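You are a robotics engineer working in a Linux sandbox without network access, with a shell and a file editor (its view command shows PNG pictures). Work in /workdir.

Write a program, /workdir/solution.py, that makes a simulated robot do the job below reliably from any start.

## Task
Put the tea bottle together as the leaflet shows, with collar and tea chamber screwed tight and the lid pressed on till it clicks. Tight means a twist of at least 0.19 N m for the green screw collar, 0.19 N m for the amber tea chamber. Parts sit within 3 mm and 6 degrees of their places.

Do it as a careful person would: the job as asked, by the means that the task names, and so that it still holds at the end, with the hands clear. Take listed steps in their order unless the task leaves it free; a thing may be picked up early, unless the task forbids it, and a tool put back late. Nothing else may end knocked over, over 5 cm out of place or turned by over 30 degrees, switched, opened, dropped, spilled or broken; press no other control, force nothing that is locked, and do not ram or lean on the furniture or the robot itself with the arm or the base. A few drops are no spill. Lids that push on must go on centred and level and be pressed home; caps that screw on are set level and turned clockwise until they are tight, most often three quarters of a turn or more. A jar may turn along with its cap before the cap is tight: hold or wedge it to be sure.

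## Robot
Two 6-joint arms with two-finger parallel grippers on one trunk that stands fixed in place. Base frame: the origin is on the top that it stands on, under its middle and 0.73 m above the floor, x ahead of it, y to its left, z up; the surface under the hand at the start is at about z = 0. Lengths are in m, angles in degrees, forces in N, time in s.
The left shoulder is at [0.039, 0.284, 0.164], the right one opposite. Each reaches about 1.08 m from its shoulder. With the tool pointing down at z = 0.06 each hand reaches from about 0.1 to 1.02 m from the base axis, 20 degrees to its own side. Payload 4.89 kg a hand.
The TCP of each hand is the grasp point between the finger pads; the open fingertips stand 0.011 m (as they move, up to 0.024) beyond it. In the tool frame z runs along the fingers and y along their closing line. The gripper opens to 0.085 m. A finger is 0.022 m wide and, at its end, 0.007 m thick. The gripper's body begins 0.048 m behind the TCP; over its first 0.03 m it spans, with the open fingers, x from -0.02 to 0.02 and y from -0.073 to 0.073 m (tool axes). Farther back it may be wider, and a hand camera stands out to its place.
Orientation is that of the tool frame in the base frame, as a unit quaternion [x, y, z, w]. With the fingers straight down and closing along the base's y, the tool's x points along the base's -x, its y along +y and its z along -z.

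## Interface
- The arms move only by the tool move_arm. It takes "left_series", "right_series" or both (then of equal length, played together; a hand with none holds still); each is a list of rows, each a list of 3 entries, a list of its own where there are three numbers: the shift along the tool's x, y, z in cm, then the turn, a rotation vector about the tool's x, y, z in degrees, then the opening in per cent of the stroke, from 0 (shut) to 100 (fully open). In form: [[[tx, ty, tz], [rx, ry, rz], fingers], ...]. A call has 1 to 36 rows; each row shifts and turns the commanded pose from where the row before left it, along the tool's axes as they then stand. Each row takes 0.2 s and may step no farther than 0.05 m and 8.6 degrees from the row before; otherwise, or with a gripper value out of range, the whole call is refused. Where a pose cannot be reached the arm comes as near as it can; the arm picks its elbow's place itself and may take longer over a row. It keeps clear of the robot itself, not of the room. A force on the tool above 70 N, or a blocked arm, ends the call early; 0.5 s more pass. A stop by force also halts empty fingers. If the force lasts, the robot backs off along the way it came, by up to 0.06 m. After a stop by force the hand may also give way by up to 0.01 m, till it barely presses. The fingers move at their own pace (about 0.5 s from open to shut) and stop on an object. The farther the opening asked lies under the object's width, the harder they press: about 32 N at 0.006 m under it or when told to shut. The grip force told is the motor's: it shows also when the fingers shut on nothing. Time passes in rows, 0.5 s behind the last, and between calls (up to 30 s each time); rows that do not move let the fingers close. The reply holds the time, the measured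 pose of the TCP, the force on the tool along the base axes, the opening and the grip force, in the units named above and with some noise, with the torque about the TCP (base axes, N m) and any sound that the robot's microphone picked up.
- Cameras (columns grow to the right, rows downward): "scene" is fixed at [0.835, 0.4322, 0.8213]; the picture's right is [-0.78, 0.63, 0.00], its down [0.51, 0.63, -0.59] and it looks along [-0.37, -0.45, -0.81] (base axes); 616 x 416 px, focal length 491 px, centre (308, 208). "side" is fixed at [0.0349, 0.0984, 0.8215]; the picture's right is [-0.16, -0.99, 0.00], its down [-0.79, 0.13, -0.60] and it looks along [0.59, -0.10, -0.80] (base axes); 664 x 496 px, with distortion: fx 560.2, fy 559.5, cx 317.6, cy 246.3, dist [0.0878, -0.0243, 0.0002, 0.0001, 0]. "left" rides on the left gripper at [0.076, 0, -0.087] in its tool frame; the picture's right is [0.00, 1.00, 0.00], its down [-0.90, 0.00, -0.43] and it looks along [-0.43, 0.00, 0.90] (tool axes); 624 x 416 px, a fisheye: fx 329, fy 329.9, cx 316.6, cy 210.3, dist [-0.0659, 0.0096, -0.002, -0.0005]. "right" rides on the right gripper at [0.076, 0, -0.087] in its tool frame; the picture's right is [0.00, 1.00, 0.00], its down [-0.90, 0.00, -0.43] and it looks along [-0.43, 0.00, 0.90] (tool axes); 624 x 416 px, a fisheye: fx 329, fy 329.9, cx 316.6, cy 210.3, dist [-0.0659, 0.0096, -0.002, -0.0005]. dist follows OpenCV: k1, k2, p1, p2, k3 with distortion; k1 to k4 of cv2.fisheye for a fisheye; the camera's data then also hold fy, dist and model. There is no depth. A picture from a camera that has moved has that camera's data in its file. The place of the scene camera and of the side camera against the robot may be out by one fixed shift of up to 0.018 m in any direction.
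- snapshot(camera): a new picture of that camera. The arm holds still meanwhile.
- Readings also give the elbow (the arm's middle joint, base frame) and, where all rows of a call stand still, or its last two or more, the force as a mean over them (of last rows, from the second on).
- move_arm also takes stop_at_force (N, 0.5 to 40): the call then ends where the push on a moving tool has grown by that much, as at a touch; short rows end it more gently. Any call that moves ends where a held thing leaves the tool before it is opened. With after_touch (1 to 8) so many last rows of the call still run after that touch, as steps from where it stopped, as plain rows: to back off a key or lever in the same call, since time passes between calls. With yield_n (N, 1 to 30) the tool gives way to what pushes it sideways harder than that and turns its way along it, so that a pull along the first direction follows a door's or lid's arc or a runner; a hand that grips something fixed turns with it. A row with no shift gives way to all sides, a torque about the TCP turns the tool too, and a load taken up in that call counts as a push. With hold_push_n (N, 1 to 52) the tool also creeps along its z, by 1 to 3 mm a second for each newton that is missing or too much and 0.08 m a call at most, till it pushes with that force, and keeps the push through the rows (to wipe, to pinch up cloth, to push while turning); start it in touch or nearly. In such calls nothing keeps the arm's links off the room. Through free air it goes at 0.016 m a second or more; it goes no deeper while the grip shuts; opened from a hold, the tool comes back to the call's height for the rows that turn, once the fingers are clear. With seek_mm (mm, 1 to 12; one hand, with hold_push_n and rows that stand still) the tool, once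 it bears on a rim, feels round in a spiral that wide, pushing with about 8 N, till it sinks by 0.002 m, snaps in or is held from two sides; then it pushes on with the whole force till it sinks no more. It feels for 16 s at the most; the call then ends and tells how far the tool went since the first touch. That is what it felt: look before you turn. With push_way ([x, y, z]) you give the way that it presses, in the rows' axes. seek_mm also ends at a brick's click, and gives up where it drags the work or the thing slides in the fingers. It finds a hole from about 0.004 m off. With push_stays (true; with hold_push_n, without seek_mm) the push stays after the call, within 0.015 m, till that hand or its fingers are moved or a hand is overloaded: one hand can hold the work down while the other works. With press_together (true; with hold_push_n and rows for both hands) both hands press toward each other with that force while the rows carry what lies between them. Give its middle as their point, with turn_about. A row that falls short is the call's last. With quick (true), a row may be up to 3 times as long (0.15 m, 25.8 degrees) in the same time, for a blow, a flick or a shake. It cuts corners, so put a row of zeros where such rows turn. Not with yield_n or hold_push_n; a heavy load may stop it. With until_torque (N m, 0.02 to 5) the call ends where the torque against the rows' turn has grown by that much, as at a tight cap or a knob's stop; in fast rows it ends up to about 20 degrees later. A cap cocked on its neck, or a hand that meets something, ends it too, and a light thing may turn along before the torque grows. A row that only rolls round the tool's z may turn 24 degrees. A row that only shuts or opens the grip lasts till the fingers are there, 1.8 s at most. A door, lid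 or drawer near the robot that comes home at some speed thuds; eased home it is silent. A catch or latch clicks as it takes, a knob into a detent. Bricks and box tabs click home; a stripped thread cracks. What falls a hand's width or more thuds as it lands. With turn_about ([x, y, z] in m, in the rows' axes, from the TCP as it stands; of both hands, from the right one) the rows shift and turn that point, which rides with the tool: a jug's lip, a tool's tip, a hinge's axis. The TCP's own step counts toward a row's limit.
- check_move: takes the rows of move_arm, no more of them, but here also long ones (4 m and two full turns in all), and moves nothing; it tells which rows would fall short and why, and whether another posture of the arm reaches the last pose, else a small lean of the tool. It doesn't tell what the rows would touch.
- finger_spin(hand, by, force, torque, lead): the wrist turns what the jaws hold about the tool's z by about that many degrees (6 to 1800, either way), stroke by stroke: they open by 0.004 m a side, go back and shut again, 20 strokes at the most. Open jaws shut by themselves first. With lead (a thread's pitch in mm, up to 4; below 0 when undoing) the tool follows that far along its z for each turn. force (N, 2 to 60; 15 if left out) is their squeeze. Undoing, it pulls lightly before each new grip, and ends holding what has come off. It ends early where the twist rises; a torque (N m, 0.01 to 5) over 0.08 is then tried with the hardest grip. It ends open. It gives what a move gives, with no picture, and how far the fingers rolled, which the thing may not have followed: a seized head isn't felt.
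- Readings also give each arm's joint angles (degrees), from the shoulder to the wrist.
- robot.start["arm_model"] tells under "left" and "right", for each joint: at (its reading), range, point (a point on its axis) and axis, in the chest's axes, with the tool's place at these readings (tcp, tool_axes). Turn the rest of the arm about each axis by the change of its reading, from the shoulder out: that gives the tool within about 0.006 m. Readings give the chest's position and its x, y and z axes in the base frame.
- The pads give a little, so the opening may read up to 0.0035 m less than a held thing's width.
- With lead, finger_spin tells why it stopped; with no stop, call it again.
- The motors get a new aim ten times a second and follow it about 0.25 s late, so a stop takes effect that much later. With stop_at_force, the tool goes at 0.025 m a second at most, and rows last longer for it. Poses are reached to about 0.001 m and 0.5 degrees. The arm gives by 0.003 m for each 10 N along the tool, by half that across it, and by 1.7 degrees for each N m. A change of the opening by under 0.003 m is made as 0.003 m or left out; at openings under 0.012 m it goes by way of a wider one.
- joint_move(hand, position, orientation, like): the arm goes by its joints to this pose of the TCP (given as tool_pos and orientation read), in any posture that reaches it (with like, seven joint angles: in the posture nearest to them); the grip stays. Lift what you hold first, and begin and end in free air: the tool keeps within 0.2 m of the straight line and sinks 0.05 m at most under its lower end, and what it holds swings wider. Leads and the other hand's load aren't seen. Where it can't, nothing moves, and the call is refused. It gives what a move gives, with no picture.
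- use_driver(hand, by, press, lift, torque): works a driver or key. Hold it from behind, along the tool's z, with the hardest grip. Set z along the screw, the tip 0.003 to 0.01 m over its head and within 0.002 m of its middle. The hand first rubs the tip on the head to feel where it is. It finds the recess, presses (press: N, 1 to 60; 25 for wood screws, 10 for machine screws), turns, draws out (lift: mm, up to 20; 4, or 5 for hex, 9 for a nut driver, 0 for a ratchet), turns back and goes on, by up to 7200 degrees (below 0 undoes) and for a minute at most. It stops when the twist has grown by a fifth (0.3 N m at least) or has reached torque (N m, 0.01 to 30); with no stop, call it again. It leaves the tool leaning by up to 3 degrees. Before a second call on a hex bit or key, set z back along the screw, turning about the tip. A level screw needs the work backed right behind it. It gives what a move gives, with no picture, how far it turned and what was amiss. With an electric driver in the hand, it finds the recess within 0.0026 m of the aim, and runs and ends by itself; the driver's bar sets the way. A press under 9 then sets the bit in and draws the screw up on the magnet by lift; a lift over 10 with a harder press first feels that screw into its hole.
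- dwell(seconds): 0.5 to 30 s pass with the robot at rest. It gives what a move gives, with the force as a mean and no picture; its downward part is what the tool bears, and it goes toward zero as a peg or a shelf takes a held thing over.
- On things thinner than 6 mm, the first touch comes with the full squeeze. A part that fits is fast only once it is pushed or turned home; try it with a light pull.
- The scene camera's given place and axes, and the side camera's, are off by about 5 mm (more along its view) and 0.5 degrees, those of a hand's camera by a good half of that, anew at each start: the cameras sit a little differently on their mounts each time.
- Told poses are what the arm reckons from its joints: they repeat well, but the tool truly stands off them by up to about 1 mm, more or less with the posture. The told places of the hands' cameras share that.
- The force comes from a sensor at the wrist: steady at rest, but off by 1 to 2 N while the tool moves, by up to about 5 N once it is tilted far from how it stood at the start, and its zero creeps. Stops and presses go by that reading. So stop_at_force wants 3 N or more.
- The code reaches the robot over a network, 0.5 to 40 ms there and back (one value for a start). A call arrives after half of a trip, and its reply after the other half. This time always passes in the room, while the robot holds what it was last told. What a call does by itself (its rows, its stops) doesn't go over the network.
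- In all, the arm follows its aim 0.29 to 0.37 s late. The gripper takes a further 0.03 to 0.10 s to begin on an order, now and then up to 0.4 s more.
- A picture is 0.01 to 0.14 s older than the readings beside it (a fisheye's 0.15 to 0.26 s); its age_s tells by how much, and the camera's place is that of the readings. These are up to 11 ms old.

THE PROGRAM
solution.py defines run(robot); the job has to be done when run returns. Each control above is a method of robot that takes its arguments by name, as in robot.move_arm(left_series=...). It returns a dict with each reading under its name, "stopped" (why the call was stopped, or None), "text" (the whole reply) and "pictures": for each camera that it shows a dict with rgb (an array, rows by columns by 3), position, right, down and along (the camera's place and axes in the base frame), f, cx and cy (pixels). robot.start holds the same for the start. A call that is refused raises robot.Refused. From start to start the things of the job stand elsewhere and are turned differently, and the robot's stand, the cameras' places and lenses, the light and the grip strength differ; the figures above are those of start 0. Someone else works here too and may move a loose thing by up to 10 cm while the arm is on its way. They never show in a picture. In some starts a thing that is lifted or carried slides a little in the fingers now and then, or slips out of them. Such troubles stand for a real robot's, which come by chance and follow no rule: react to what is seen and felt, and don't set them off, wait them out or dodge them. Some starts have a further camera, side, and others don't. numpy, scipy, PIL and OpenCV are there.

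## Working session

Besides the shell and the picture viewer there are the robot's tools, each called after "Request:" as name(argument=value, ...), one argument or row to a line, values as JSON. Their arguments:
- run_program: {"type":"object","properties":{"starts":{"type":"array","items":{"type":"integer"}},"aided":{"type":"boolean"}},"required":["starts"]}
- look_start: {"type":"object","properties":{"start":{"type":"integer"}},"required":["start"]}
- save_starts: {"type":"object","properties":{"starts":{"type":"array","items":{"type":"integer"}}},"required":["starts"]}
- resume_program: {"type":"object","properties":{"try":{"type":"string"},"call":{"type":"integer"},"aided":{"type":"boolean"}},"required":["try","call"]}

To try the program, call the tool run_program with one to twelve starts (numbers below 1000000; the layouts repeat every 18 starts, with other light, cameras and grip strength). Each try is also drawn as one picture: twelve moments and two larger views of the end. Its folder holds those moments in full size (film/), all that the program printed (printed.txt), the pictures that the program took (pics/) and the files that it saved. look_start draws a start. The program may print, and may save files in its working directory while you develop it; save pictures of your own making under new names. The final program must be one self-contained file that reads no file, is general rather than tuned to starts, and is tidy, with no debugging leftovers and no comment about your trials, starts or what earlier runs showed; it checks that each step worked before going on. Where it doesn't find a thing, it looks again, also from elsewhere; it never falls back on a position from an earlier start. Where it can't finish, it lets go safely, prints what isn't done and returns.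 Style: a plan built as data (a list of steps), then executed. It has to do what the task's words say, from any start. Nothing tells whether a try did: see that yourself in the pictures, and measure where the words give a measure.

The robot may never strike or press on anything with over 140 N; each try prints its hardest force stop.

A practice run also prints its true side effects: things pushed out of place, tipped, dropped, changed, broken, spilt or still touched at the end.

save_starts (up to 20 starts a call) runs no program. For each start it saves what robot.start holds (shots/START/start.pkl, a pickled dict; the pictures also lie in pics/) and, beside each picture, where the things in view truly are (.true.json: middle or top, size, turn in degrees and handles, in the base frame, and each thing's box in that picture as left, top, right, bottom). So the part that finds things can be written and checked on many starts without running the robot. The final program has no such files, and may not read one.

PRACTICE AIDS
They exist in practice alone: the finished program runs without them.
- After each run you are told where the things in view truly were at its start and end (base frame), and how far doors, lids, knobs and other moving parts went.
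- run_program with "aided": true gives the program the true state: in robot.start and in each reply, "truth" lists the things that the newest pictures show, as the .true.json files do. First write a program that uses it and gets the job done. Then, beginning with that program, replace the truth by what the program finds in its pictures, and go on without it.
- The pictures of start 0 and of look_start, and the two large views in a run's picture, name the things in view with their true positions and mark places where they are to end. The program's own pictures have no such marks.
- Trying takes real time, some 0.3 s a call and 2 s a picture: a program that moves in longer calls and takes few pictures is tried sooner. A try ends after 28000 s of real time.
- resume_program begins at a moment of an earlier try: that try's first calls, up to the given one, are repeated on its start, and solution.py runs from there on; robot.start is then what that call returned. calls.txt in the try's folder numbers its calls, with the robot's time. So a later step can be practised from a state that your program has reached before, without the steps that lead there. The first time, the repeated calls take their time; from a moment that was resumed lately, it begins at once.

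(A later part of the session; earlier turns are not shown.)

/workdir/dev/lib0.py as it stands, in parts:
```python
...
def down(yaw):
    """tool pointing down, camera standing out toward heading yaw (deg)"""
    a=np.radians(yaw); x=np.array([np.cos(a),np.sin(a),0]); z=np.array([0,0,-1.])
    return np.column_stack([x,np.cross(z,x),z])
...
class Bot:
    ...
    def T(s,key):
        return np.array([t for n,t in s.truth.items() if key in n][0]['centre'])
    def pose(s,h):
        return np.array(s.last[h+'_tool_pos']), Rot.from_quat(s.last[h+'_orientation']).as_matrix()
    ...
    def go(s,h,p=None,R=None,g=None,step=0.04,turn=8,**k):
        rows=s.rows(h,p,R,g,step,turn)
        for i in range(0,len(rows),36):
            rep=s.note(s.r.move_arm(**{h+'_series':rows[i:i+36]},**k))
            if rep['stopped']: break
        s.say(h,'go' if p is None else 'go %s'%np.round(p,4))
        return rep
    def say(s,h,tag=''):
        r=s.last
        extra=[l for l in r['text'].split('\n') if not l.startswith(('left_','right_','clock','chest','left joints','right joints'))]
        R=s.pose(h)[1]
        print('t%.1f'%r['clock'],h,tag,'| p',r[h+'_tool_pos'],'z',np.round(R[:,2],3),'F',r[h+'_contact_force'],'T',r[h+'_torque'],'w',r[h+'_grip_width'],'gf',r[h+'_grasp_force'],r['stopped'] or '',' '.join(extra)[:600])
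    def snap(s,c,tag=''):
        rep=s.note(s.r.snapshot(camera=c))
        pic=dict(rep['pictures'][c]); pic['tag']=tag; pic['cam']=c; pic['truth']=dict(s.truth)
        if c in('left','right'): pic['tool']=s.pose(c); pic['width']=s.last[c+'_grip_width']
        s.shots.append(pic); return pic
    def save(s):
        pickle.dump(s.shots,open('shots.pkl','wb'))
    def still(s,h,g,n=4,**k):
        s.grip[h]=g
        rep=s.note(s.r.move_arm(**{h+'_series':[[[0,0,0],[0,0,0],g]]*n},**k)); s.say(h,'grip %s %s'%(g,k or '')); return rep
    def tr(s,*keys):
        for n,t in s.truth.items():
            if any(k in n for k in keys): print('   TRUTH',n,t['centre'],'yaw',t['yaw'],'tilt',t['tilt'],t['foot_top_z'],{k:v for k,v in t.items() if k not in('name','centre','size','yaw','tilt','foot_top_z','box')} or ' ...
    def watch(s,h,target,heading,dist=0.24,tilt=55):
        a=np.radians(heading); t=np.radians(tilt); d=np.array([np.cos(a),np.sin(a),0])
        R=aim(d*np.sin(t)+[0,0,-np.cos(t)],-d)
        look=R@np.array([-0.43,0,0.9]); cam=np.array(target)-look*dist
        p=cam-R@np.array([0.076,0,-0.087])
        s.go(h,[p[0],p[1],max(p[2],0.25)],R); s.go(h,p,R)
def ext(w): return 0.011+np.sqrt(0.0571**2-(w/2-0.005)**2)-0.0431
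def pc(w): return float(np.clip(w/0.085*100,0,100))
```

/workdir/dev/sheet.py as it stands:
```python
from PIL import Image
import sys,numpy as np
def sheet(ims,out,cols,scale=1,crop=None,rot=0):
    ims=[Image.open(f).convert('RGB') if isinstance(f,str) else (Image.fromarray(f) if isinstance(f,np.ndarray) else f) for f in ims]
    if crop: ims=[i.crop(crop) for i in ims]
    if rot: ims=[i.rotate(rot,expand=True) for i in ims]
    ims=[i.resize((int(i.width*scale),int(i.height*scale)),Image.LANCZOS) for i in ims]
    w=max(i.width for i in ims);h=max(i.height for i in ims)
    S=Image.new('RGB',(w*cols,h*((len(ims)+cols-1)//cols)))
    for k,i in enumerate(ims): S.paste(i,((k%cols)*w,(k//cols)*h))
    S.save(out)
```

Request:
run_program(
  starts=[0],
  aided=true,
)

```text
start 0: the program ran to its end; ended at 43 s after 38 calls; force stops 0; side effects: none; picture: runs/004_start0/film.png
truly, at the start (base frame, m): tea bottle body middle [0.488, -0.027, 0.063], turned 101.0 degrees; teal grip sleeve middle [0.481, -0.234, 0.034], turned 92.0 degrees; steel strainer basket middle [0.478, -0.158, 0.038], turned 92.0 degrees; orange seal ring middle [0.578, -0.154, 0.021], turned 92.0 degrees; steel sieve disc middle [0.548, 0.235, 0.022], turned 94.0 degrees; green screw collar middle [0.553, 0.159, 0.028], turned 94.0 degrees; amber tea chamber middle [0.453, 0.152, 0.037], turned 94.0 degrees; tea bottle lid middle [0.448, 0.228, 0.015], turned 94.0 degrees; grey tea bottle tray middle [0.529, -0.194, 0.012], turned 92.0 degrees; cream tea bottle tray middle [0.5, 0.194, 0.007], turned 94.0 degrees
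truly, at the end (base frame, m): tea bottle body middle [0.488, -0.027, 0.063], turned 102.0 degrees; teal grip sleeve middle [0.48, -0.234, 0.034], turned 92.0 degrees; steel strainer basket middle [0.488, -0.027, 0.107], turned -175.0 degrees; orange seal ring middle [0.578, -0.154, 0.021], turned 92.0 degrees; steel sieve disc middle [0.548, 0.235, 0.022], turned 94.0 degrees; green screw collar middle [0.553, 0.159, 0.028], turned 94.0 degrees; amber tea chamber middle [0.453, 0.152, 0.037], turned 94.0 degrees; tea bottle lid middle [0.448, 0.228, 0.015], turned 94.0 degrees; cream tea bottle tray middle [0.5, 0.194, 0.007], turned 94.0 degrees; tea bottle leaflet middle [0.201, 0.077, 0.133], turned 92.0 degrees; grey tea bottle tray middle [0.529, -0.194, 0.012], turned 92.0 degrees
 go [ 0.488 -0.027  0.22 ] | p [0.4875, -0.0275, 0.22] z [ 0.004  0.002 -1.   ] F [-0.3, 0.4, 0.0] T [-0.05, -0.03, -0.01] w 0.07 gf 0.1  
   TRUTH tea bottle body [0.488, -0.027, 0.063] yaw 101.0 tilt 0 [0.0, 0.125] 
   TRUTH teal grip sleeve [0.48, -0.234, 0.034] yaw 92.0 tilt 0 [0.007, 0.062] 
t28.3 right go [ 0.478 -0.158  0.2  ] | p [0.4774, -0.1573, 0.1997] z [-0.003  0.006 -1.   ] F [-0.2, 0.5, 0.4] T [-0.06, -0.02, 0.01] w 0.07 gf 0.0  
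t29.6 right go [ 0.478  -0.158   0.0868] | p [0.4782, -0.159, 0.087] z [-0.001 -0.001 -1.   ] F [0.1, -0.4, 0.4] T [0.06, 0.02, 0.01] w 0.05 gf 0.2  
t31.2 right grip 32.94117647058823  | p [0.4781, -0.1589, 0.0871] z [ 0.001 -0.001 -1.   ] F [-0.4, -0.5, 3.0] T [0.04, -0.04, 0.01] w 0.034 gf 24.3  
t32.8 right go [ 0.478 -0.158  0.23 ] | p [0.4778, -0.1575, 0.2294] z [ 0.    -0.006 -1.   ] F [-0.4, 0.1, -0.1] T [-0.01, -0.06, -0.01] w 0.034 gf 24.6  
t36.1 right go [ 0.488 -0.027  0.22 ] | p [0.4889, -0.0262, 0.2203] z [ 0.  0. -1.] F [-0.3, 0.4, -0.6] T [-0.06, -0.06, 0.0] w 0.034 gf 24.2  
   TRUTH tea bottle body [0.488, -0.027, 0.063] yaw 101.0 tilt 0 [0.0, 0.125] 
   TRUTH steel strainer basket [0.488, -0.026, 0.171] yaw -175.0 tilt 0 [0.139, 0.203] 
t39.8 right go [ 0.488 -0.027  0.14 ] | p [0.4881, -0.0265, 0.1555] z [ 0.002 -0.002 -1.   ] F [-0.5, -0.5, 1.1] T [-0.06, -0.16, 0.0] w 0.0335 gf 24.6 stopped in row 16 (right hand): the force on the tool changed by as much as was asked; the commanded pose now lies on the row's line, as far along as the tool got stopped in row 16 (right hand): the force on the tool changed by as much as was asked; the commanded pose now lies on the row's line, as far along as the tool got
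   TRUTH tea bottle body [0.488, -0.027, 0.063] yaw 102.0 tilt 0 [0.0, 0.125] 
   TRUTH steel strainer basket [0.487, -0.026, 0.107] yaw -175.0 tilt 0 [0.075, 0.138] 
t41.5 right grip 58.82352941176471  | p [0.4881, -0.0265, 0.1555] z [ 0.002 -0.002 -1.   ] F [-0.9, 0.1, 0.7] T [-0.01, -0.13, 0.01] w 0.0495 gf 0.1  
   TRUTH tea bottle body [0.488, -0.027, 0.063] yaw 102.0 tilt 0 [0.0, 0.125] 
   TRUTH steel strainer basket [0.488, -0.027, 0.107] yaw -175.0 tilt 0 [0.075, 0.138] 
t42.6 right go [ 0.488 -0.027  0.2  ] | p [0.4873, -0.0273, 0.2002] z [-0.006  0.004 -1.   ] F [-0.3, 0.2, 0.1] T [-0.03, -0.05, -0.02] w 0.0495 gf 0.0  
   TRUTH tea bottle body [0.488, -0.027, 0.063] yaw 102.0 tilt 0 [0.0, 0.125] 
   TRUTH steel strainer basket [0.488, -0.027, 0.107] yaw -175.0 tilt 0 [0.075, 0.138]
```

```bash
cd /workdir; d=$(ls -d runs/* | tail -1); cut -c1-260 $d/printed.txt; cd dev; python3 -c "
from sheet import *; import pickle
S=pickle.load(open('../$d/shots.pkl','rb'))
sheet([s['rgb'] for s in S if s['cam']=='left'],'../v/a.png',5,1.6,crop=(216,30,416,380),rot=180)
sheet([s['rgb'] for s in S if s['cam']=='right'],'../v/b.png',4,1.2,crop=(156,100,476,416))
"
```

```text
t2.9 left go [0.4465 0.087  0.25  ] | p [0.4465, 0.087, 0.2503] z [ 0.281 -0.77  -0.574] F [1.0, -0.7, -0.9] T [-0.05, 0.03, -0.06] w 0.0853 gf 0.0  
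t4.2 left go [0.4465 0.087  0.1617] | p [0.4466, 0.0869, 0.1617] z [ 0.28  -0.771 -0.573] F [1.4, -0.2, -0.8] T [-0.07, 0.06, -0.11] w 0.0853 gf 0.0  
t7.3 right go [ 0.481 -0.234  0.2  ] | p [0.4814, -0.2339, 0.1998] z [ 0.001 -0.004 -1.   ] F [-0.4, 0.1, 0.2] T [-0.01, -0.07, 0.0] w 0.0853 gf 0.1  
t8.8 right go [ 0.481  -0.234   0.0662] | p [0.4807, -0.2335, 0.0666] z [ 0.     0.003 -1.   ] F [-0.4, -0.1, 0.2] T [0.02, -0.07, 0.02] w 0.072 gf 0.0  
t10.5 right grip 62.35294117647058  | p [0.4806, -0.2335, 0.0666] z [ 0.001  0.004 -1.   ] F [-0.1, -0.3, 0.4] T [0.06, -0.08, 0.0] w 0.0535 gf 0.8  
t12.0 right go [ 0.481 -0.234  0.22 ] | p [0.4811, -0.2339, 0.2203] z [ 0.001  0.004 -1.   ] F [-0.6, 0.1, 0.1] T [-0.01, -0.07, -0.02] w 0.0532 gf 0.0  heard: thud
t15.1 right go [ 0.488 -0.027  0.2  ] | p [0.4883, -0.0277, 0.1987] z [-0.    -0.006 -1.   ] F [-0.2, -0.2, -0.1] T [0.05, -0.04, 0.0] w 0.0532 gf 0.0  
   TRUTH tea bottle body [0.488, -0.027, 0.063] yaw 101.0 tilt 0 [0.0, 0.125] 
   TRUTH teal grip sleeve [0.48, -0.234, 0.034] yaw 92.0 tilt 0 [0.007, 0.062] 
t16.0 right go [ 0.488 -0.027  0.19 ] | p [0.4879, -0.0269, 0.1899] z [-0.008  0.002 -1.   ] F [0.0, 0.2, 0.1] T [-0.03, -0.01, 0.01] w 0.0532 gf 0.1  
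t18.7 right go [ 0.488 -0.027  0.14 ] | p [0.4882, -0.0269, 0.1399] z [ 0.    -0.004 -1.   ] F [-0.5, 0.2, 0.4] T [-0.01, -0.08, 0.01] w 0.0532 gf 0.1  
   TRUTH tea bottle body [0.488, -0.027, 0.063] yaw 101.0 tilt 0 [0.0, 0.125] 
   TRUTH teal grip sleeve [0.48, -0.234, 0.034] yaw 92.0 tilt 0 [0.007, 0.062] 
t21.9 right go [ 0.488 -0.027  0.081] | p [0.4885, -0.0269, 0.0853] z [ 0.004  0.002 -1.   ] F [-0.4, 0.3, 0.6] T [-0.04, -0.05, -0.01] w 0.0532 gf 0.0 stopped in row 12 (right hand): the force on the tool changed by as much as was asked; the commanded pose no
   TRUTH tea bottle body [0.488, -0.027, 0.063] yaw 101.0 tilt 0 [0.0, 0.125] 
   TRUTH teal grip sleeve [0.48, -0.234, 0.034] yaw 92.0 tilt 0 [0.007, 0.062] 
t23.6 right grip 82.3529411764706  | p [0.4885, -0.0269, 0.0853] z [ 0.004  0.002 -1.   ] F [-0.3, 0.1, 0.8] T [-0.01, -0.03, -0.01] w 0.07 gf 0.0  
   TRUTH tea bottle body [0.488, -0.027, 0.063] yaw 101.0 tilt 0 [0.0, 0.125] 
   TRUTH teal grip sleeve [0.48, -0.234, 0.034] yaw 92.0 tilt 0 [0.007, 0.062] 
t25.1 right go [ 0.488 -0.027  0.22 ] | p [0.4875, -0.0275, 0.22] z [ 0.004  0.002 -1.   ] F [-0.3, 0.4, 0.0] T [-0.05, -0.03, -0.01] w 0.07 gf 0.1  
   TRUTH tea bottle body [0.488, -0.027, 0.063] yaw 101.0 tilt 0 [0.0, 0.125] 
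   TRUTH teal grip sleeve [0.48, -0.234, 0.034] yaw 92.0 tilt 0 [0.007, 0.062] 
t28.3 right go [ 0.478 -0.158  0.2  ] | p [0.4774, -0.1573, 0.1997] z [-0.003  0.006 -1.   ] F [-0.2, 0.5, 0.4] T [-0.06, -0.02, 0.01] w 0.07 gf 0.0  
t29.6 right go [ 0.478  -0.158   0.0868] | p [0.4782, -0.159, 0.087] z [-0.001 -0.001 -1.   ] F [0.1, -0.4, 0.4] T [0.06, 0.02, 0.01] w 0.05 gf 0.2  
t31.2 right grip 32.94117647058823  | p [0.4781, -0.1589, 0.0871] z [ 0.001 -0.001 -1.   ] F [-0.4, -0.5, 3.0] T [0.04, -0.04, 0.01] w 0.034 gf 24.3  
t32.8 right go [ 0.478 -0.158  0.23 ] | p [0.4778, -0.1575, 0.2294] z [ 0.    -0.006 -1.   ] F [-0.4, 0.1, -0.1] T [-0.01, -0.06, -0.01] w 0.034 gf 24.6  
t36.1 right go [ 0.488 -0.027  0.22 ] | p [0.4889, -0.0262, 0.2203] z [ 0.  0. -1.] F [-0.3, 0.4, -0.6] T [-0.06, -0.06, 0.0] w 0.034 gf 24.2  
   TRUTH tea bottle body [0.488, -0.027, 0.063] yaw 101.0 tilt 0 [0.0, 0.125] 
   TRUTH steel strainer basket [0.488, -0.026, 0.171] yaw -175.0 tilt 0 [0.139, 0.203] 
t39.8 right go [ 0.488 -0.027  0.14 ] | p [0.4881, -0.0265, 0.1555] z [ 0.002 -0.002 -1.   ] F [-0.5, -0.5, 1.1] T [-0.06, -0.16, 0.0] w 0.0335 gf 24.6 stopped in row 16 (right hand): the force on the tool changed by as much as was asked; the commanded pose no
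   TRUTH tea bottle body [0.488, -0.027, 0.063] yaw 102.0 tilt 0 [0.0, 0.125] 
   TRUTH steel strainer basket [0.487, -0.026, 0.107] yaw -175.0 tilt 0 [0.075, 0.138] 
t41.5 right grip 58.82352941176471  | p [0.4881, -0.0265, 0.1555] z [ 0.002 -0.002 -1.   ] F [-0.9, 0.1, 0.7] T [-0.01, -0.13, 0.01] w 0.0495 gf 0.1  
   TRUTH tea bottle body [0.488, -0.027, 0.063] yaw 102.0 tilt 0 [0.0, 0.125] 
   TRUTH steel strainer basket [0.488, -0.027, 0.107] yaw -175.0 tilt 0 [0.075, 0.138] 
t42.6 right go [ 0.488 -0.027  0.2  ] | p [0.4873, -0.0273, 0.2002] z [-0.006  0.004 -1.   ] F [-0.3, 0.2, 0.1] T [-0.03, -0.05, -0.02] w 0.0495 gf 0.0  
   TRUTH tea bottle body [0.488, -0.027, 0.063] yaw 102.0 tilt 0 [0.0, 0.125] 
   TRUTH steel strainer basket [0.488, -0.027, 0.107] yaw -175.0 tilt 0 [0.075, 0.138] 
```

View /workdir/v/a.png

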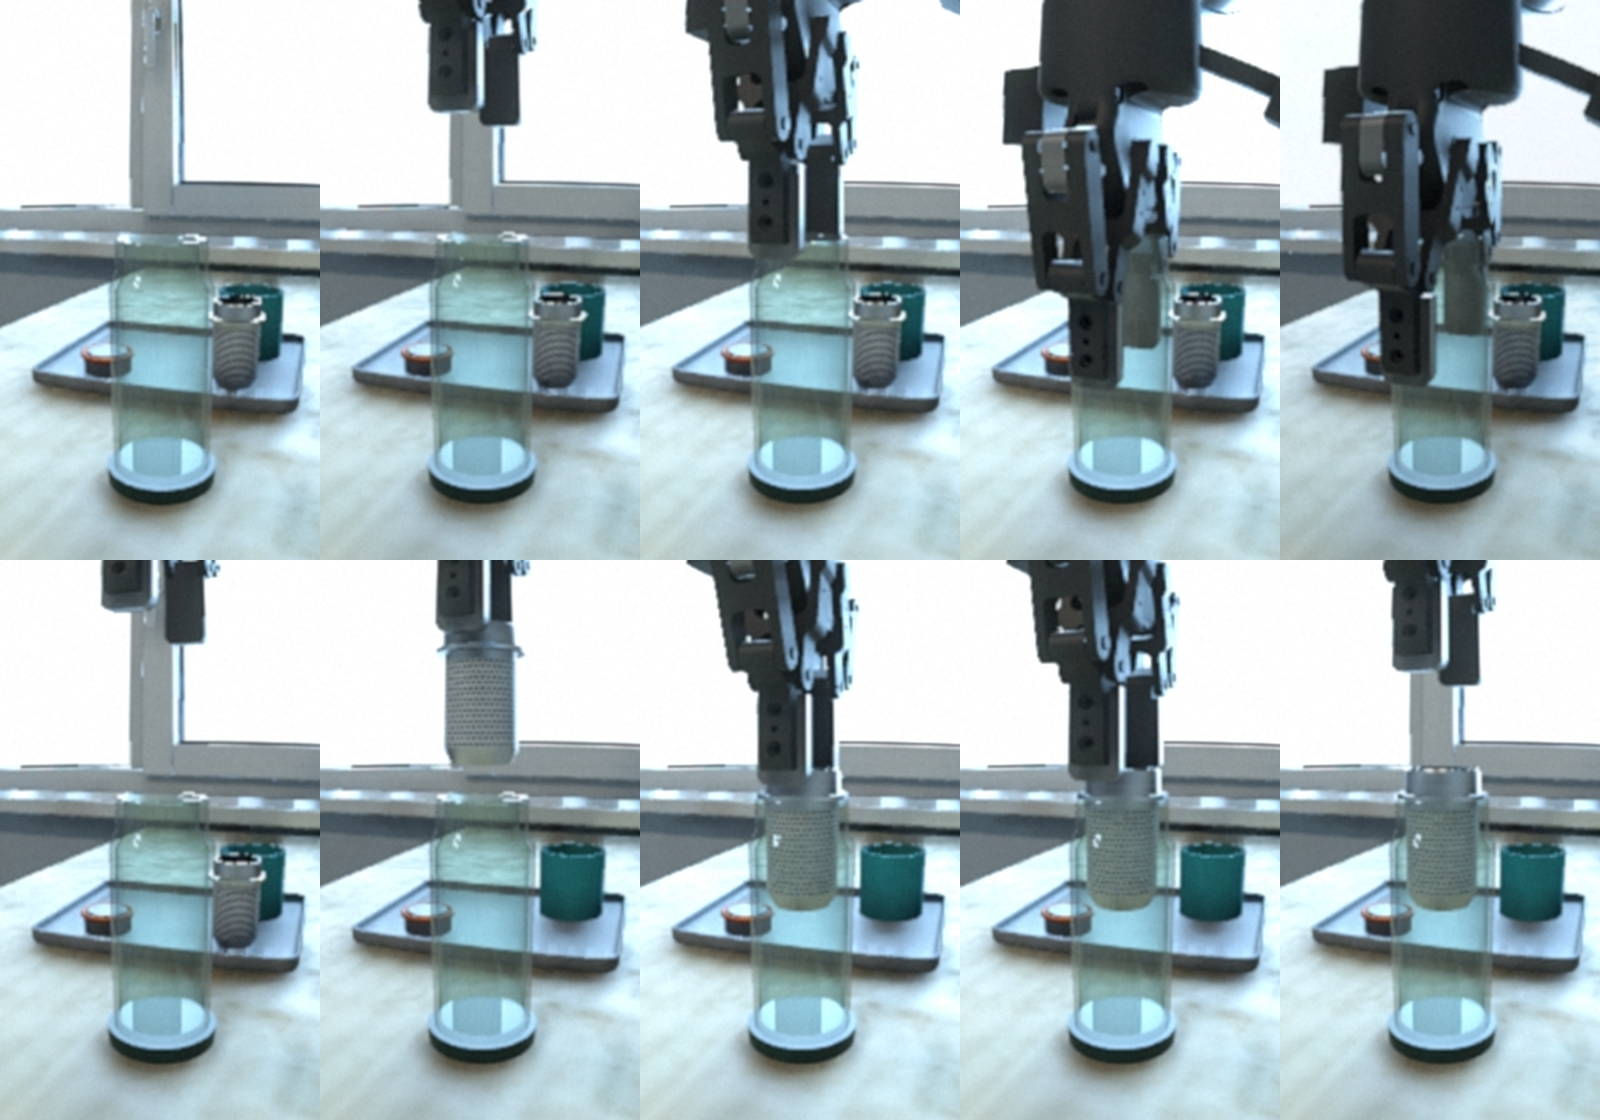

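View /workdir/v/b.png

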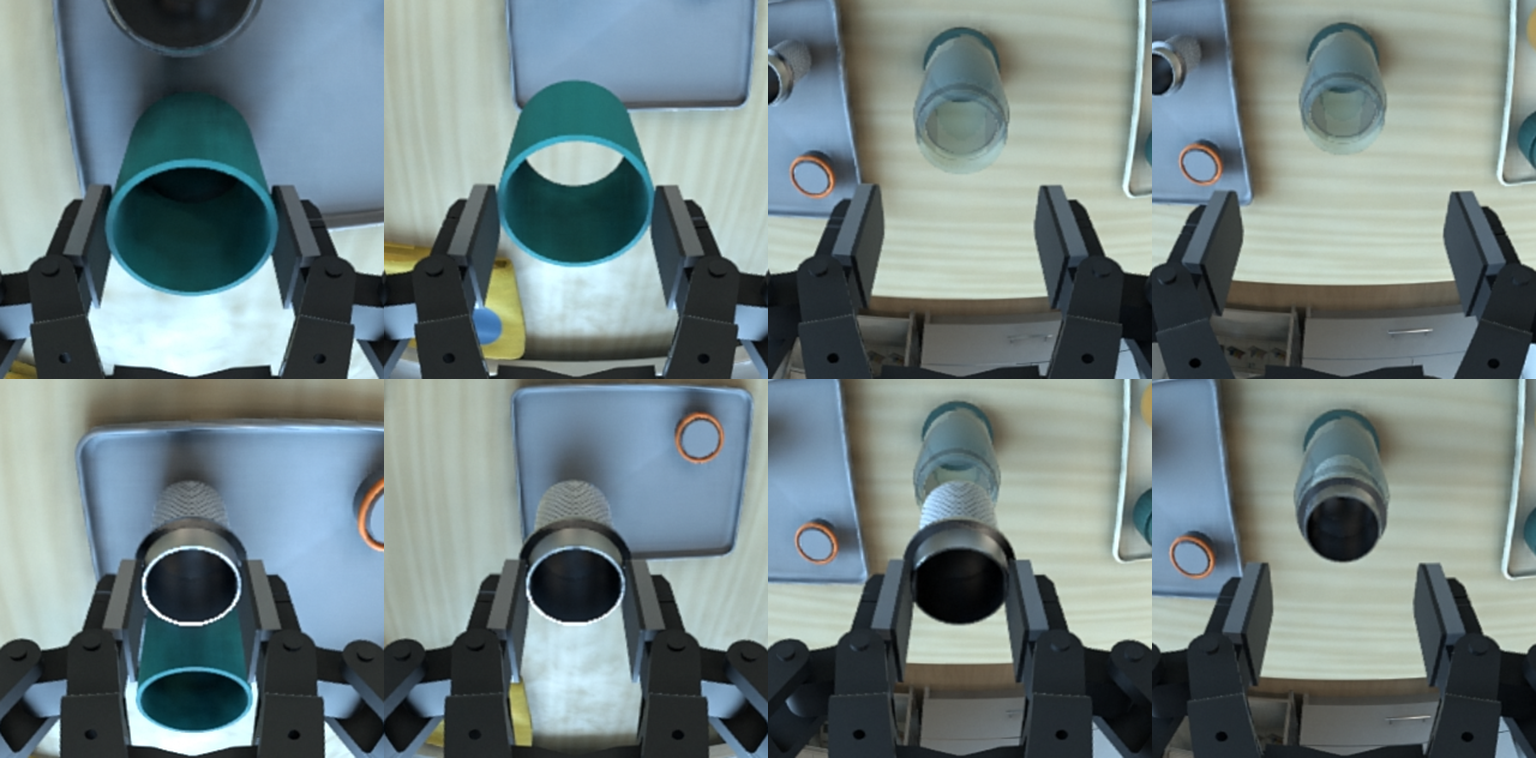

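```bash
cd /workdir; sed -i "s/r\['stopped'\] or '',' '.join(extra)\[:600\])/' '.join(extra).replace('the force on the tool changed by as much as was asked; the commanded pose now lies on the row\\\\'s line, as far along as the tool got','TOUCH')[:700])/" dev/lib0.py; cat > dev/e3.py <<'E'
def run(robot):
    b=Bot(robot)
    G,C='right','left'
    body=b.T('body')
    b.watch(C,[body[0],body[1],0.11],-70)
    R=down(90)
    # sleeve
    p=b.T('sleeve')
    b.go(G,[p[0],p[1],0.2],R)
    b.go(G,[p[0],p[1],0.062-0.016+ext(0.056)],R,g=pc(0.072))
    for w in (0.057,0.054,0.051,0.048): b.still(G,pc(w))
    b.snap(G,'held sleeve')
    b.go(G,[p[0],p[1],0.22],R); b.snap(G,'held sleeve')
    R=down(180)
    b.go(G,[body[0],body[1],0.20],R); b.snap(C); b.snap(G); b.tr('sleeve','body')
    b.go(G,[body[0],body[1],0.19],R)
    b.go(G,[body[0],body[1],0.14],R,stop_at_force=6,step=0.005); b.snap(C); b.tr('sleeve','body')
    b.go(G,[body[0],body[1],0.09],R,stop_at_force=10,step=0.005); b.snap(C); b.tr('sleeve','body')
    b.still(G,pc(0.07)); b.snap(C); b.tr('sleeve','body')
    b.go(G,[body[0],body[1],0.22],R); b.snap(C); b.snap(G); b.tr('sleeve','body')
    # basket
    R=down(90)
    p=b.T('basket')
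    b.go(G,[p[0],p[1],0.2],R)
    b.go(G,[p[0],p[1],0.070-0.009+ext(0.033)],R,g=pc(0.05))
    b.still(G,pc(0.028))
    b.go(G,[p[0],p[1],0.23],R)
    R=down(180); body=b.T('body')
    b.go(G,[body[0],body[1],0.22],R)
    b.go(G,[body[0],body[1],0.14],R,stop_at_force=5,step=0.005)
    b.still(G,pc(0.05))
    b.go(G,[body[0],body[1],0.2],R); b.snap(C); b.tr('basket','body')
    # ring
    R=down(180)
    p=b.T('ring')
    b.go(G,[p[0],p[1],0.2],R)
    b.go(G,[p[0],p[1],0.018+ext(0.042)],R,g=pc(0.056))
    for w in (0.043,0.040,0.037): b.still(G,pc(w))
    b.snap(G)
    b.go(G,[p[0],p[1],0.07],R,step=0.01); b.snap(G); b.tr('ring')
    b.go(G,[p[0],p[1],0.2],R); body=b.T('body')
    b.go(G,[body[0],body[1],0.175],R); b.snap(C); b.snap(G); b.tr('ring')
    b.go(G,[body[0],body[1],0.14],R,stop_at_force=4,step=0.005); b.snap(C); b.snap(G); b.tr('ring','body')
    b.still(G,pc(0.056))
    b.go(G,[body[0],body[1],0.19],R); b.snap(C); b.snap(G); b.tr('ring','basket','body')
    b.save()
E
cat > dev/show.sh <<'E'
#!/bin/bash
# show.sh watcher worker
d=$(ls -d /workdir/runs/* | tail -1); cut -c1-${3:-330} $d/printed.txt | sed 's/, /,/g'; cd /workdir/dev; python3 -c "
from sheet import *; import pickle
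S=pickle.load(open('$d/shots.pkl','rb'))
A=[s['rgb'] for s in S if s['cam']=='$1']; B=[s['rgb'] for s in S if s['cam']=='$2']
if A: sheet(A,'../v/a.png',6,1.4,crop=(236,30,396,380),rot=180)
if B: sheet(B,'../v/b.png',5,1.2,crop=(196,130,436,380))
"
E
chmod +x dev/show.sh; cat dev/lib0.py dev/e3.py > solution.py
```

```text
(no output)
```

Request:
run_program(
  starts=[0],
  aided=true,
)

```text
start 0: the program ran to its end; ended at 64 s after 52 calls; force stops 0; side effects: none; picture: runs/005_start0/film.png
truly, at the start (base frame, m): tea bottle body middle [0.488, -0.027, 0.063], turned 101.0 degrees; teal grip sleeve middle [0.481, -0.234, 0.034], turned 92.0 degrees; steel strainer basket middle [0.478, -0.158, 0.038], turned 92.0 degrees; orange seal ring middle [0.578, -0.154, 0.021], turned 92.0 degrees; steel sieve disc middle [0.548, 0.235, 0.022], turned 94.0 degrees; green screw collar middle [0.553, 0.159, 0.028], turned 94.0 degrees; amber tea chamber middle [0.453, 0.152, 0.037], turned 94.0 degrees; tea bottle lid middle [0.448, 0.228, 0.015], turned 94.0 degrees; grey tea bottle tray middle [0.529, -0.194, 0.012], turned 92.0 degrees; cream tea bottle tray middle [0.5, 0.194, 0.007], turned 94.0 degrees
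truly, at the end (base frame, m): tea bottle body middle [0.488, -0.027, 0.063], turned 102.0 degrees; teal grip sleeve middle [0.335, -0.274, 0.027], turned 73.0 degrees; steel strainer basket middle [0.488, -0.027, 0.107], turned -178.0 degrees; orange seal ring middle [0.578, -0.157, 0.02], turned 97.0 degrees; steel sieve disc middle [0.548, 0.235, 0.022], turned 94.0 degrees; green screw collar middle [0.553, 0.159, 0.028], turned 94.0 degrees; amber tea chamber middle [0.453, 0.152, 0.037], turned 94.0 degrees; tea bottle lid middle [0.448, 0.228, 0.015], turned 94.0 degrees; cream tea bottle tray middle [0.5, 0.194, 0.007], turned 94.0 degrees; tea bottle leaflet middle [0.201, 0.077, 0.133], turned 92.0 degrees; grey tea bottle tray middle [0.529, -0.194, 0.012], turned 92.0 degrees
488, -0.027, 0.063] yaw 102.0 tilt 0 [0.0, 0.125] 
   TRUTH steel strainer basket [0.488, -0.027, 0.107] yaw -178.0 tilt 0 [0.075, 0.138] 
t48.8 right go [ 0.578 -0.154  0.2  ] | p [0.5777, -0.1544, 0.2005] z [-0.002  0.004 -1.   ] F [0.1, -0.1, 0.7] T [-0.01, 0.0, 0.01] w 0.05 gf 0.1 
t50.3 right go [ 0.578  -0.154   0.0407] | p [0.5786, -0.1553, 0.041] z [ 0.    -0.006 -1.   ] F [0.0, 0.0, 0.4] T [0.0, 0.01, 0.01] w 0.056 gf 0.0 
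t52.0 right grip 50.58823529411763  | p [0.5784, -0.1554, 0.0408] z [ 0.    -0.006 -1.   ] F [-0.1, 0.1, 0.8] T [0.0, -0.01, -0.01] w 0.0428 gf 0.1 
t53.5 right grip 47.05882352941176  | p [0.5784, -0.1552, 0.0409] z [ 0.    -0.006 -1.   ] F [-0.3, 0.1, 0.8] T [-0.01, -0.02, 0.0] w 0.0415 gf 3.4 
t55.0 right grip 43.52941176470588  | p [0.5784, -0.1552, 0.041] z [ 0.    -0.006 -1.   ] F [-0.6, 0.3, 0.9] T [-0.03, -0.07, 0.0] w 0.0415 gf 19.8 
t56.0 right go [ 0.578 -0.154  0.07 ] | p [0.5776, -0.1537, 0.0649] z [ 0.002 -0.006 -1.   ] F [-0.4, 0.6, -0.2] T [-0.08, -0.03, -0.01] w 0.0372 gf 0.1 stopped in row 3 (right hand): the held thing left the tool; the commanded pose is now the measured one
   TRUTH orange seal ring [0.578, -0.157, 0.02] yaw 97.0 tilt 18 [0.012, 0.029] 
t57.5 right go [ 0.578 -0.154  0.2  ] | p [0.5779, -0.1538, 0.2004] z [-0.002  0.    -1.   ] F [0.3, 0.0, -0.1] T [0.01, 0.04, -0.02] w 0.0372 gf 0.1 
t59.0 right go [ 0.488 -0.027  0.175] | p [0.4875, -0.0268, 0.1747] z [ 0.    -0.004 -1.   ] F [-0.4, -0.3, -0.5] T [0.05, -0.06, -0.01] w 0.0372 gf 0.0 
   TRUTH orange seal ring [0.578, -0.157, 0.02] yaw 97.0 tilt 18 [0.012, 0.029] 
t61.0 right go [ 0.488 -0.027  0.14 ] | p [0.4885, -0.0273, 0.1497] z [-0.002  0.    -1.   ] F [-0.7, -0.5, 2.3] T [0.03, -0.02, 0.0] w 0.0372 gf 0.0 stopped in row 7 (right hand): TOUCH
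   TRUTH tea bottle body [0.488, -0.027, 0.063] yaw 102.0 tilt 0 [0.0, 0.125] 
   TRUTH orange seal ring [0.578, -0.157, 0.02] yaw 97.0 tilt 18 [0.012, 0.029] 
t62.7 right grip 65.88235294117646  | p [0.4885, -0.0273, 0.1496] z [-0.002  0.    -1.   ] F [-0.1, 0.2, 0.7] T [-0.01, 0.0, 0.0] w 0.056 gf 0.1 
t63.8 right go [ 0.488 -0.027  0.19 ] | p [0.4876, -0.0269, 0.1902] z [ 0.004  0.008 -1.   ] F [-0.3, -0.1, -0.2] T [0.0, -0.03, -0.02] w 0.056 gf 0.0 
   TRUTH tea bottle body [0.488, -0.027, 0.063] yaw 102.0 tilt 0 [0.0, 0.125] 
   TRUTH steel strainer basket [0.488, -0.027, 0.107] yaw -178.0 tilt 0 [0.075, 0.138] 
   TRUTH orange seal ring [0.578, -0.157, 0.02] yaw 97.0 tilt 18 [0.012, 0.029]
```

```bash
cd /workdir; dev/show.sh left right | head -52
```

```text
t2.9 left go [0.4465 0.087  0.25  ] | p [0.4463,0.0864,0.2503] z [ 0.281 -0.769 -0.575] F [1.3,-0.6,-1.0] T [-0.06,0.06,-0.1] w 0.0853 gf 0.0 
t4.2 left go [0.4465 0.087  0.1617] | p [0.4461,0.0874,0.1621] z [ 0.282 -0.769 -0.574] F [1.3,-0.4,-0.6] T [-0.03,0.06,-0.09] w 0.0853 gf 0.0 
t7.3 right go [ 0.481 -0.234  0.2  ] | p [0.481,-0.2339,0.1994] z [-0.004  0.001 -1.   ] F [0.0,-0.1,0.6] T [0.02,0.0,0.01] w 0.0853 gf 0.2 
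t8.8 right go [ 0.481  -0.234   0.0662] | p [0.4819,-0.2346,0.067] z [ 0.003 -0.003 -1.   ] F [0.0,0.1,0.7] T [-0.01,-0.01,0.01] w 0.072 gf 0.0 
t10.5 right grip 67.05882352941175  | p [0.4819,-0.2346,0.0669] z [ 0.003 -0.003 -1.   ] F [-0.2,0.4,0.4] T [-0.05,-0.03,0.01] w 0.0573 gf 0.0 
t11.9 right grip 63.52941176470588  | p [0.4819,-0.2345,0.067] z [ 0.003 -0.003 -1.   ] F [-0.7,0.2,0.5] T [-0.01,-0.08,0.02] w 0.0545 gf 1.1 
t13.6 right grip 59.999999999999986  | p [0.4819,-0.2345,0.0669] z [ 0.003 -0.003 -1.   ] F [-0.1,0.2,0.5] T [-0.02,-0.01,0.01] w 0.05 gf 0.7 
t15.7 right grip 56.470588235294116  | p [0.4819,-0.2345,0.0665] z [ 0.003 -0.003 -1.   ] F [-0.3,-0.4,0.0] T [0.07,-0.03,0.01] w 0.0488 gf 1.2 
t17.2 right go [ 0.481 -0.234  0.22 ] | p [0.4803,-0.2343,0.2203] z [ 0.004  0.004 -1.   ] F [-0.2,-0.1,-0.7] T [0.02,-0.01,-0.02] w 0.0488 gf 0.7 
t20.3 right go [ 0.488 -0.027  0.2  ] | p [0.4881,-0.0269,0.1994] z [-0.002 -0.008 -1.   ] F [0.5,-0.1,0.2] T [0.03,0.06,0.0] w 0.048 gf 0.1 heard: thud
   TRUTH tea bottle body [0.488,-0.027,0.063] yaw 101.0 tilt 0 [0.0,0.125] 
   TRUTH teal grip sleeve [0.335,-0.274,0.027] yaw 73.0 tilt 90 [-0.005,0.06] 
t21.2 right go [ 0.488 -0.027  0.19 ] | p [0.4881,-0.0266,0.19] z [-0.004  0.006 -1.   ] F [-0.6,0.4,0.2] T [-0.04,-0.07,0.0] w 0.048 gf 0.0 
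t24.1 right go [ 0.488 -0.027  0.14 ] | p [0.4882,-0.0277,0.1407] z [ 0.002 -0.002 -1.   ] F [-0.6,0.2,0.9] T [-0.01,-0.08,0.01] w 0.048 gf 0.0 
   TRUTH tea bottle body [0.488,-0.027,0.063] yaw 101.0 tilt 0 [0.0,0.125] 
   TRUTH teal grip sleeve [0.335,-0.274,0.027] yaw 73.0 tilt 90 [-0.005,0.06] 
t27.0 right go [ 0.488 -0.027  0.09 ] | p [0.4882,-0.0267,0.0898] z [ 0.002 -0.004 -1.   ] F [-0.4,-1.4,1.4] T [-0.07,-0.07,0.0] w 0.0485 gf 0.7 
   TRUTH tea bottle body [0.488,-0.027,0.063] yaw 102.0 tilt 0 [0.0,0.125] 
   TRUTH teal grip sleeve [0.335,-0.274,0.027] yaw 73.0 tilt 90 [-0.005,0.06] 
t28.7 right grip 82.3529411764706  | p [0.4882,-0.0268,0.0897] z [ 0.002 -0.004 -1.   ] F [-0.1,0.2,0.1] T [-0.02,-0.02,0.01] w 0.0705 gf 0.0 
   TRUTH tea bottle body [0.488,-0.027,0.063] yaw 102.0 tilt 0 [0.0,0.125] 
   TRUTH teal grip sleeve [0.335,-0.274,0.027] yaw 73.0 tilt 90 [-0.005,0.06] 
t30.2 right go [ 0.488 -0.027  0.22 ] | p [0.4879,-0.0271,0.2204] z [-0.002  0.004 -1.   ] F [-0.1,-0.5,-0.1] T [0.07,-0.01,-0.02] w 0.0705 gf 0.0 
   TRUTH tea bottle body [0.488,-0.027,0.063] yaw 102.0 tilt 0 [0.0,0.125] 
   TRUTH teal grip sleeve [0.335,-0.274,0.027] yaw 73.0 tilt 90 [-0.005,0.06] 
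t33.4 right go [ 0.478 -0.158  0.2  ] | p [0.4784,-0.1577,0.1991] z [-0.001  0.001 -1.   ] F [-0.8,1.0,0.4] T [-0.14,-0.09,-0.01] w 0.0705 gf 0.0 
t34.7 right go [ 0.478  -0.158   0.0848] | p [0.4783,-0.1587,0.0845] z [ 0.  0. -1.] F [-0.6,-0.2,0.5] T [0.04,-0.1,0.01] w 0.0505 gf 0.1 
t36.3 right grip 32.94117647058823  | p [0.4783,-0.1586,0.0847] z [ 0.003  0.    -1.   ] F [-0.2,0.1,0.6] T [-0.02,-0.04,0.01] w 0.034 gf 25.2 
t37.8 right go [ 0.478 -0.158  0.23 ] | p [0.4778,-0.1573,0.2303] z [ 0.003  0.    -1.   ] F [0.1,0.1,-0.7] T [0.0,0.0,-0.02] w 0.034 gf 24.1 
t40.9 right go [ 0.488 -0.027  0.22 ] | p [0.4889,-0.027,0.2192] z [-0.002  0.    -1.   ] F [-0.4,0.2,0.0] T [-0.02,-0.06,-0.02] w 0.034 gf 24.1 
t44.5 right go [ 0.488 -0.027  0.14 ] | p [0.4888,-0.0269,0.153] z [ 0.     0.002 -1.   ] F [-0.3,0.2,1.5] T [-0.03,-0.07,0.02] w 0.034 gf 24.7 stopped in row 16 (right hand): TOUCH
t46.2 right grip 58.82352941176471  | p [0.4888,-0.0269,0.153] z [ 0.     0.002 -1.   ] F [-0.3,0.0,0.1] T [0.01,-0.05,0.02] w 0.05 gf 0.0 
t47.3 right go [ 0.488 -0.027  0.2  ] | p [0.4872,-0.0273,0.2] z [-0.     0.002 -1.   ] F [0.0,0.4,-0.8] T [-0.03,0.0,0.0] w 0.05 gf 0.0 
   TRUTH tea bottle body [0.488,-0.027,0.063] yaw 102.0 tilt 0 [0.0,0.125] 
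   TRUTH steel strainer basket [0.488,-0.027,0.107] yaw -178.0 tilt 0 [0.075,0.138] 
t48.8 right go [ 0.578 -0.154  0.2  ] | p [0.5777,-0.1544,0.2005] z [-0.002  0.004 -1.   ] F [0.1,-0.1,0.7] T [-0.01,0.0,0.01] w 0.05 gf 0.1 
t50.3 right go [ 0.578  -0.154   0.0407] | p [0.5786,-0.1553,0.041] z [ 0.    -0.006 -1.   ] F [0.0,0.0,0.4] T [0.0,0.01,0.01] w 0.056 gf 0.0 
t52.0 right grip 50.58823529411763  | p [0.5784,-0.1554,0.0408] z [ 0.    -0.006 -1.   ] F [-0.1,0.1,0.8] T [0.0,-0.01,-0.01] w 0.0428 gf 0.1 
t53.5 right grip 47.05882352941176  | p [0.5784,-0.1552,0.0409] z [ 0.    -0.006 -1.   ] F [-0.3,0.1,0.8] T [-0.01,-0.02,0.0] w 0.0415 gf 3.4 
t55.0 right grip 43.52941176470588  | p [0.5784,-0.1552,0.041] z [ 0.    -0.006 -1.   ] F [-0.6,0.3,0.9] T [-0.03,-0.07,0.0] w 0.0415 gf 19.8 
t56.0 right go [ 0.578 -0.154  0.07 ] | p [0.5776,-0.1537,0.0649] z [ 0.002 -0.006 -1.   ] F [-0.4,0.6,-0.2] T [-0.08,-0.03,-0.01] w 0.0372 gf 0.1 stopped in row 3 (right hand): the held thing left the tool; the commanded pose is now the measured one
   TRUTH orange seal ring [0.578,-0.157,0.02] yaw 97.0 tilt 18 [0.012,0.029] 
t57.5 right go [ 0.578 -0.154  0.2  ] | p [0.5779,-0.1538,0.2004] z [-0.002  0.    -1.   ] F [0.3,0.0,-0.1] T [0.01,0.04,-0.02] w 0.0372 gf 0.1 
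t59.0 right go [ 0.488 -0.027  0.175] | p [0.4875,-0.0268,0.1747] z [ 0.    -0.004 -1.   ] F [-0.4,-0.3,-0.5] T [0.05,-0.06,-0.01] w 0.0372 gf 0.0 
   TRUTH orange seal ring [0.578,-0.157,0.02] yaw 97.0 tilt 18 [0.012,0.029] 
t61.0 right go [ 0.488 -0.027  0.14 ] | p [0.4885,-0.0273,0.1497] z [-0.002  0.    -1.   ] F [-0.7,-0.5,2.3] T [0.03,-0.02,0.0] w 0.0372 gf 0.0 stopped in row 7 (right hand): TOUCH
   TRUTH tea bottle body [0.488,-0.027,0.063] yaw 102.0 tilt 0 [0.0,0.125] 
   TRUTH orange seal ring [0.578,-0.157,0.02] yaw 97.0 tilt 18 [0.012,0.029] 
t62.7 right grip 65.88235294117646  | p [0.4885,-0.0273,0.1496] z [-0.002  0.    -1.   ] F [-0.1,0.2,0.7] T [-0.01,0.0,0.0] w 0.056 gf 0.1 
t63.8 right go [ 0.488 -0.027  0.19 ] | p [0.4876,-0.0269,0.1902] z [ 0.004  0.008 -1.   ] F [-0.3,-0.1,-0.2] T [0.0,-0.03,-0.02] w 0.056 gf 0.0 
   TRUTH tea bottle body [0.488,-0.027,0.063] yaw 102.0 tilt 0 [0.0,0.125] 
   TRUTH steel strainer basket [0.488,-0.027,0.107] yaw -178.0 tilt 0 [0.075,0.138] 
```

View /workdir/v/a.png

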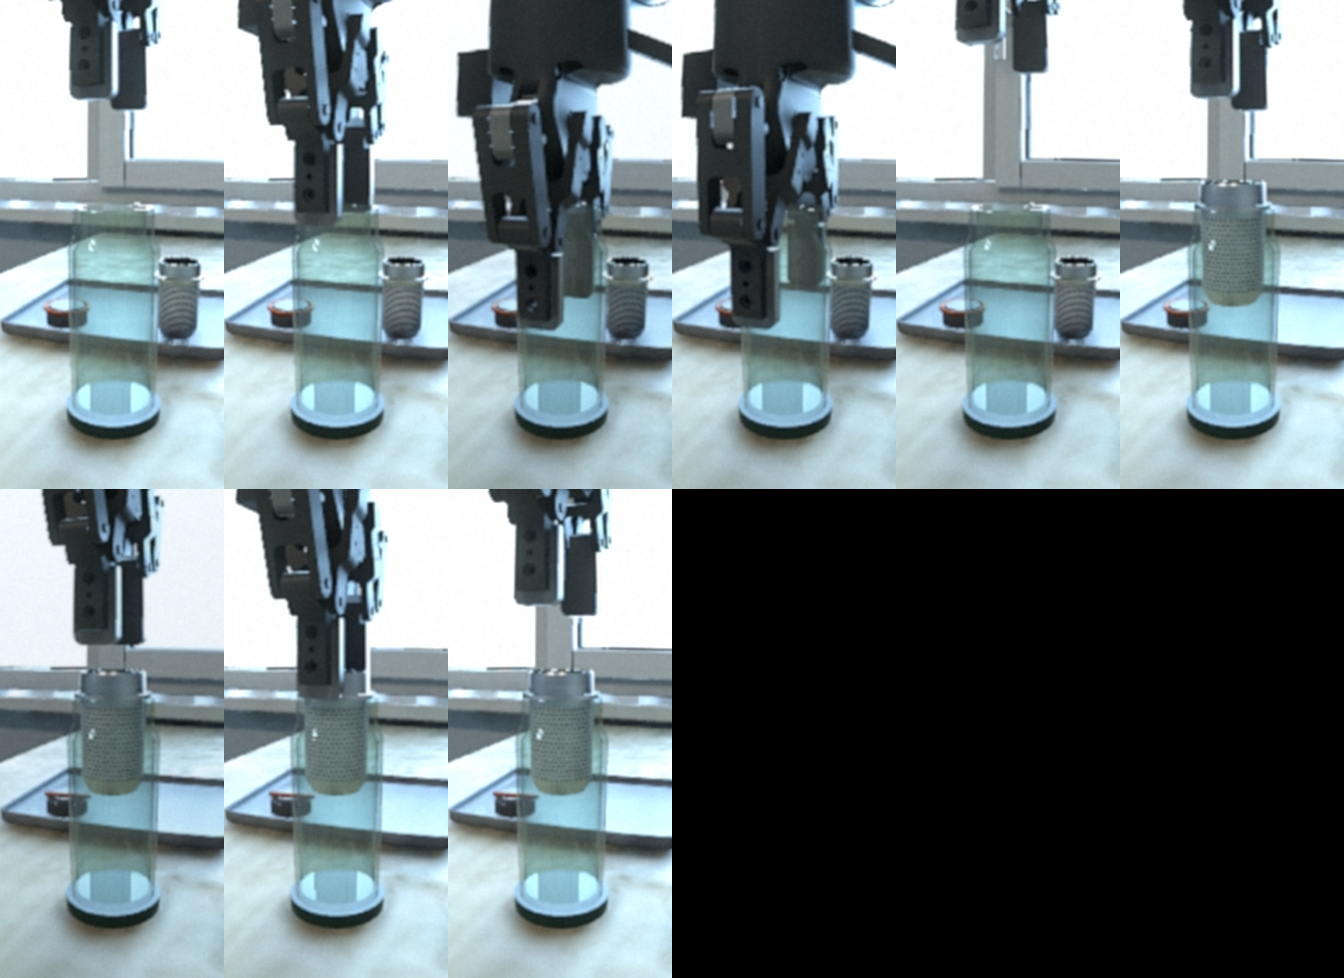

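View /workdir/v/b.png

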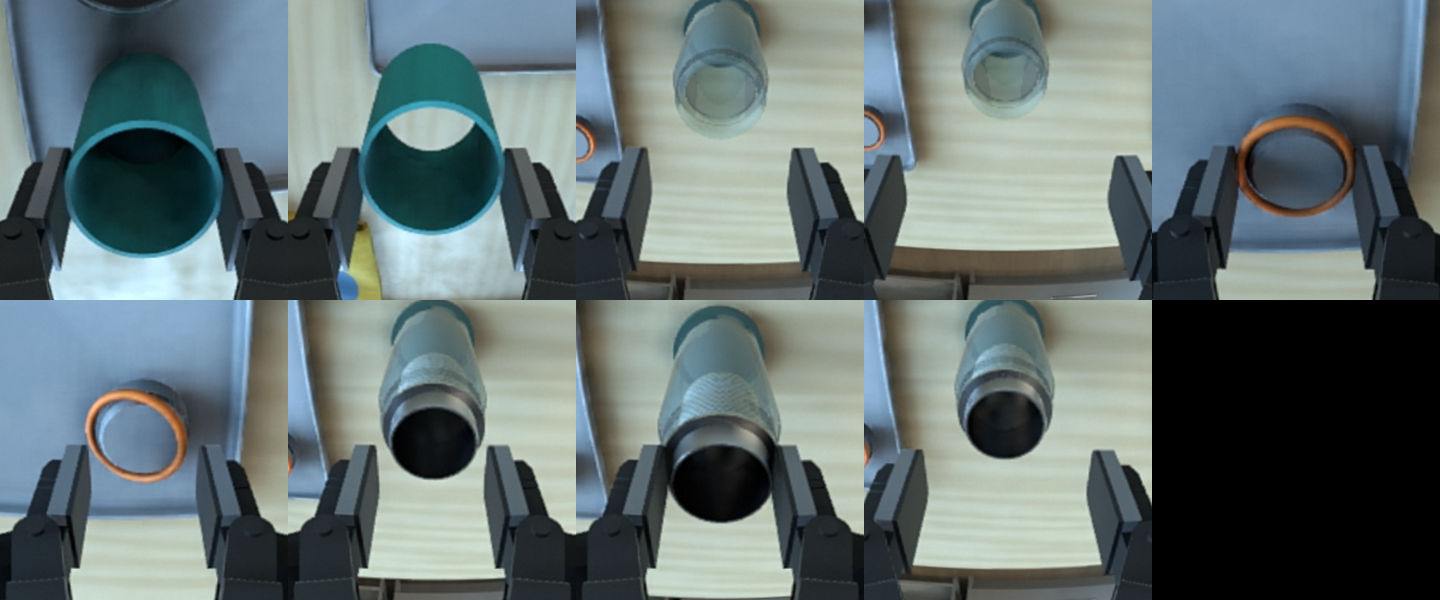

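```bash
cd /workdir; cat > dev/e4.py <<'E'
def run(robot):
    b=Bot(robot)
    G,C='right','left'
    body=b.T('body')
    # side views of the ring on its pedestal
    p=b.T('ring')
    b.watch(G,[p[0],p[1],0.02],30,dist=0.17,tilt=48); b.snap(G,'ring side')
    b.go(G,b.pose(G)[0]+[0,0,0.15])
    for n,hd in (('collar',-10),('disc',-10),('lid',-70),('chamber',-100)):
        pass
    b.watch(C,[body[0],body[1],0.11],-70)
    R=down(180)
    # sleeve by its wall
    p=b.T('sleeve'); off=R[:,1]*-0.027
    b.go(G,[p[0]+off[0],p[1]+off[1],0.2],R)
    b.go(G,[p[0]+off[0],p[1]+off[1],0.062-0.014+ext(0.005)],R,g=pc(0.02))
    b.still(G,0); b.snap(G,'held sleeve'); b.tr('sleeve')
    b.go(G,[p[0]+off[0],p[1]+off[1],0.22],R); b.snap(G,'held sleeve'); b.tr('sleeve')
    q=body+off
    b.go(G,[q[0],q[1],0.205],R); b.snap(C); b.snap(G); b.tr('sleeve','body')
    b.go(G,[q[0],q[1],0.153],R,stop_at_force=6,step=0.005); b.snap(C); b.snap(G); b.tr('sleeve','body')
    b.still(G,pc(0.016)); b.snap(C); b.tr('sleeve','body')
    b.go(G,[q[0],q[1],0.2],R); b.snap(C); b.snap(G); b.tr('sleeve','body')
    b.go(G,[body[0],body[1],0.17],R,g=pc(0.051))
    b.go(G,[body[0],body[1],0.08],R,stop_at_force=25,step=0.005); b.snap(C); b.snap(G); b.tr('sleeve','body')
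    b.go(G,[body[0],body[1],0.2],R); b.snap(C); b.snap(G); b.tr('sleeve','body')
    b.save()
E
cat dev/lib0.py dev/e4.py > solution.py
```

```text
(no output)
```

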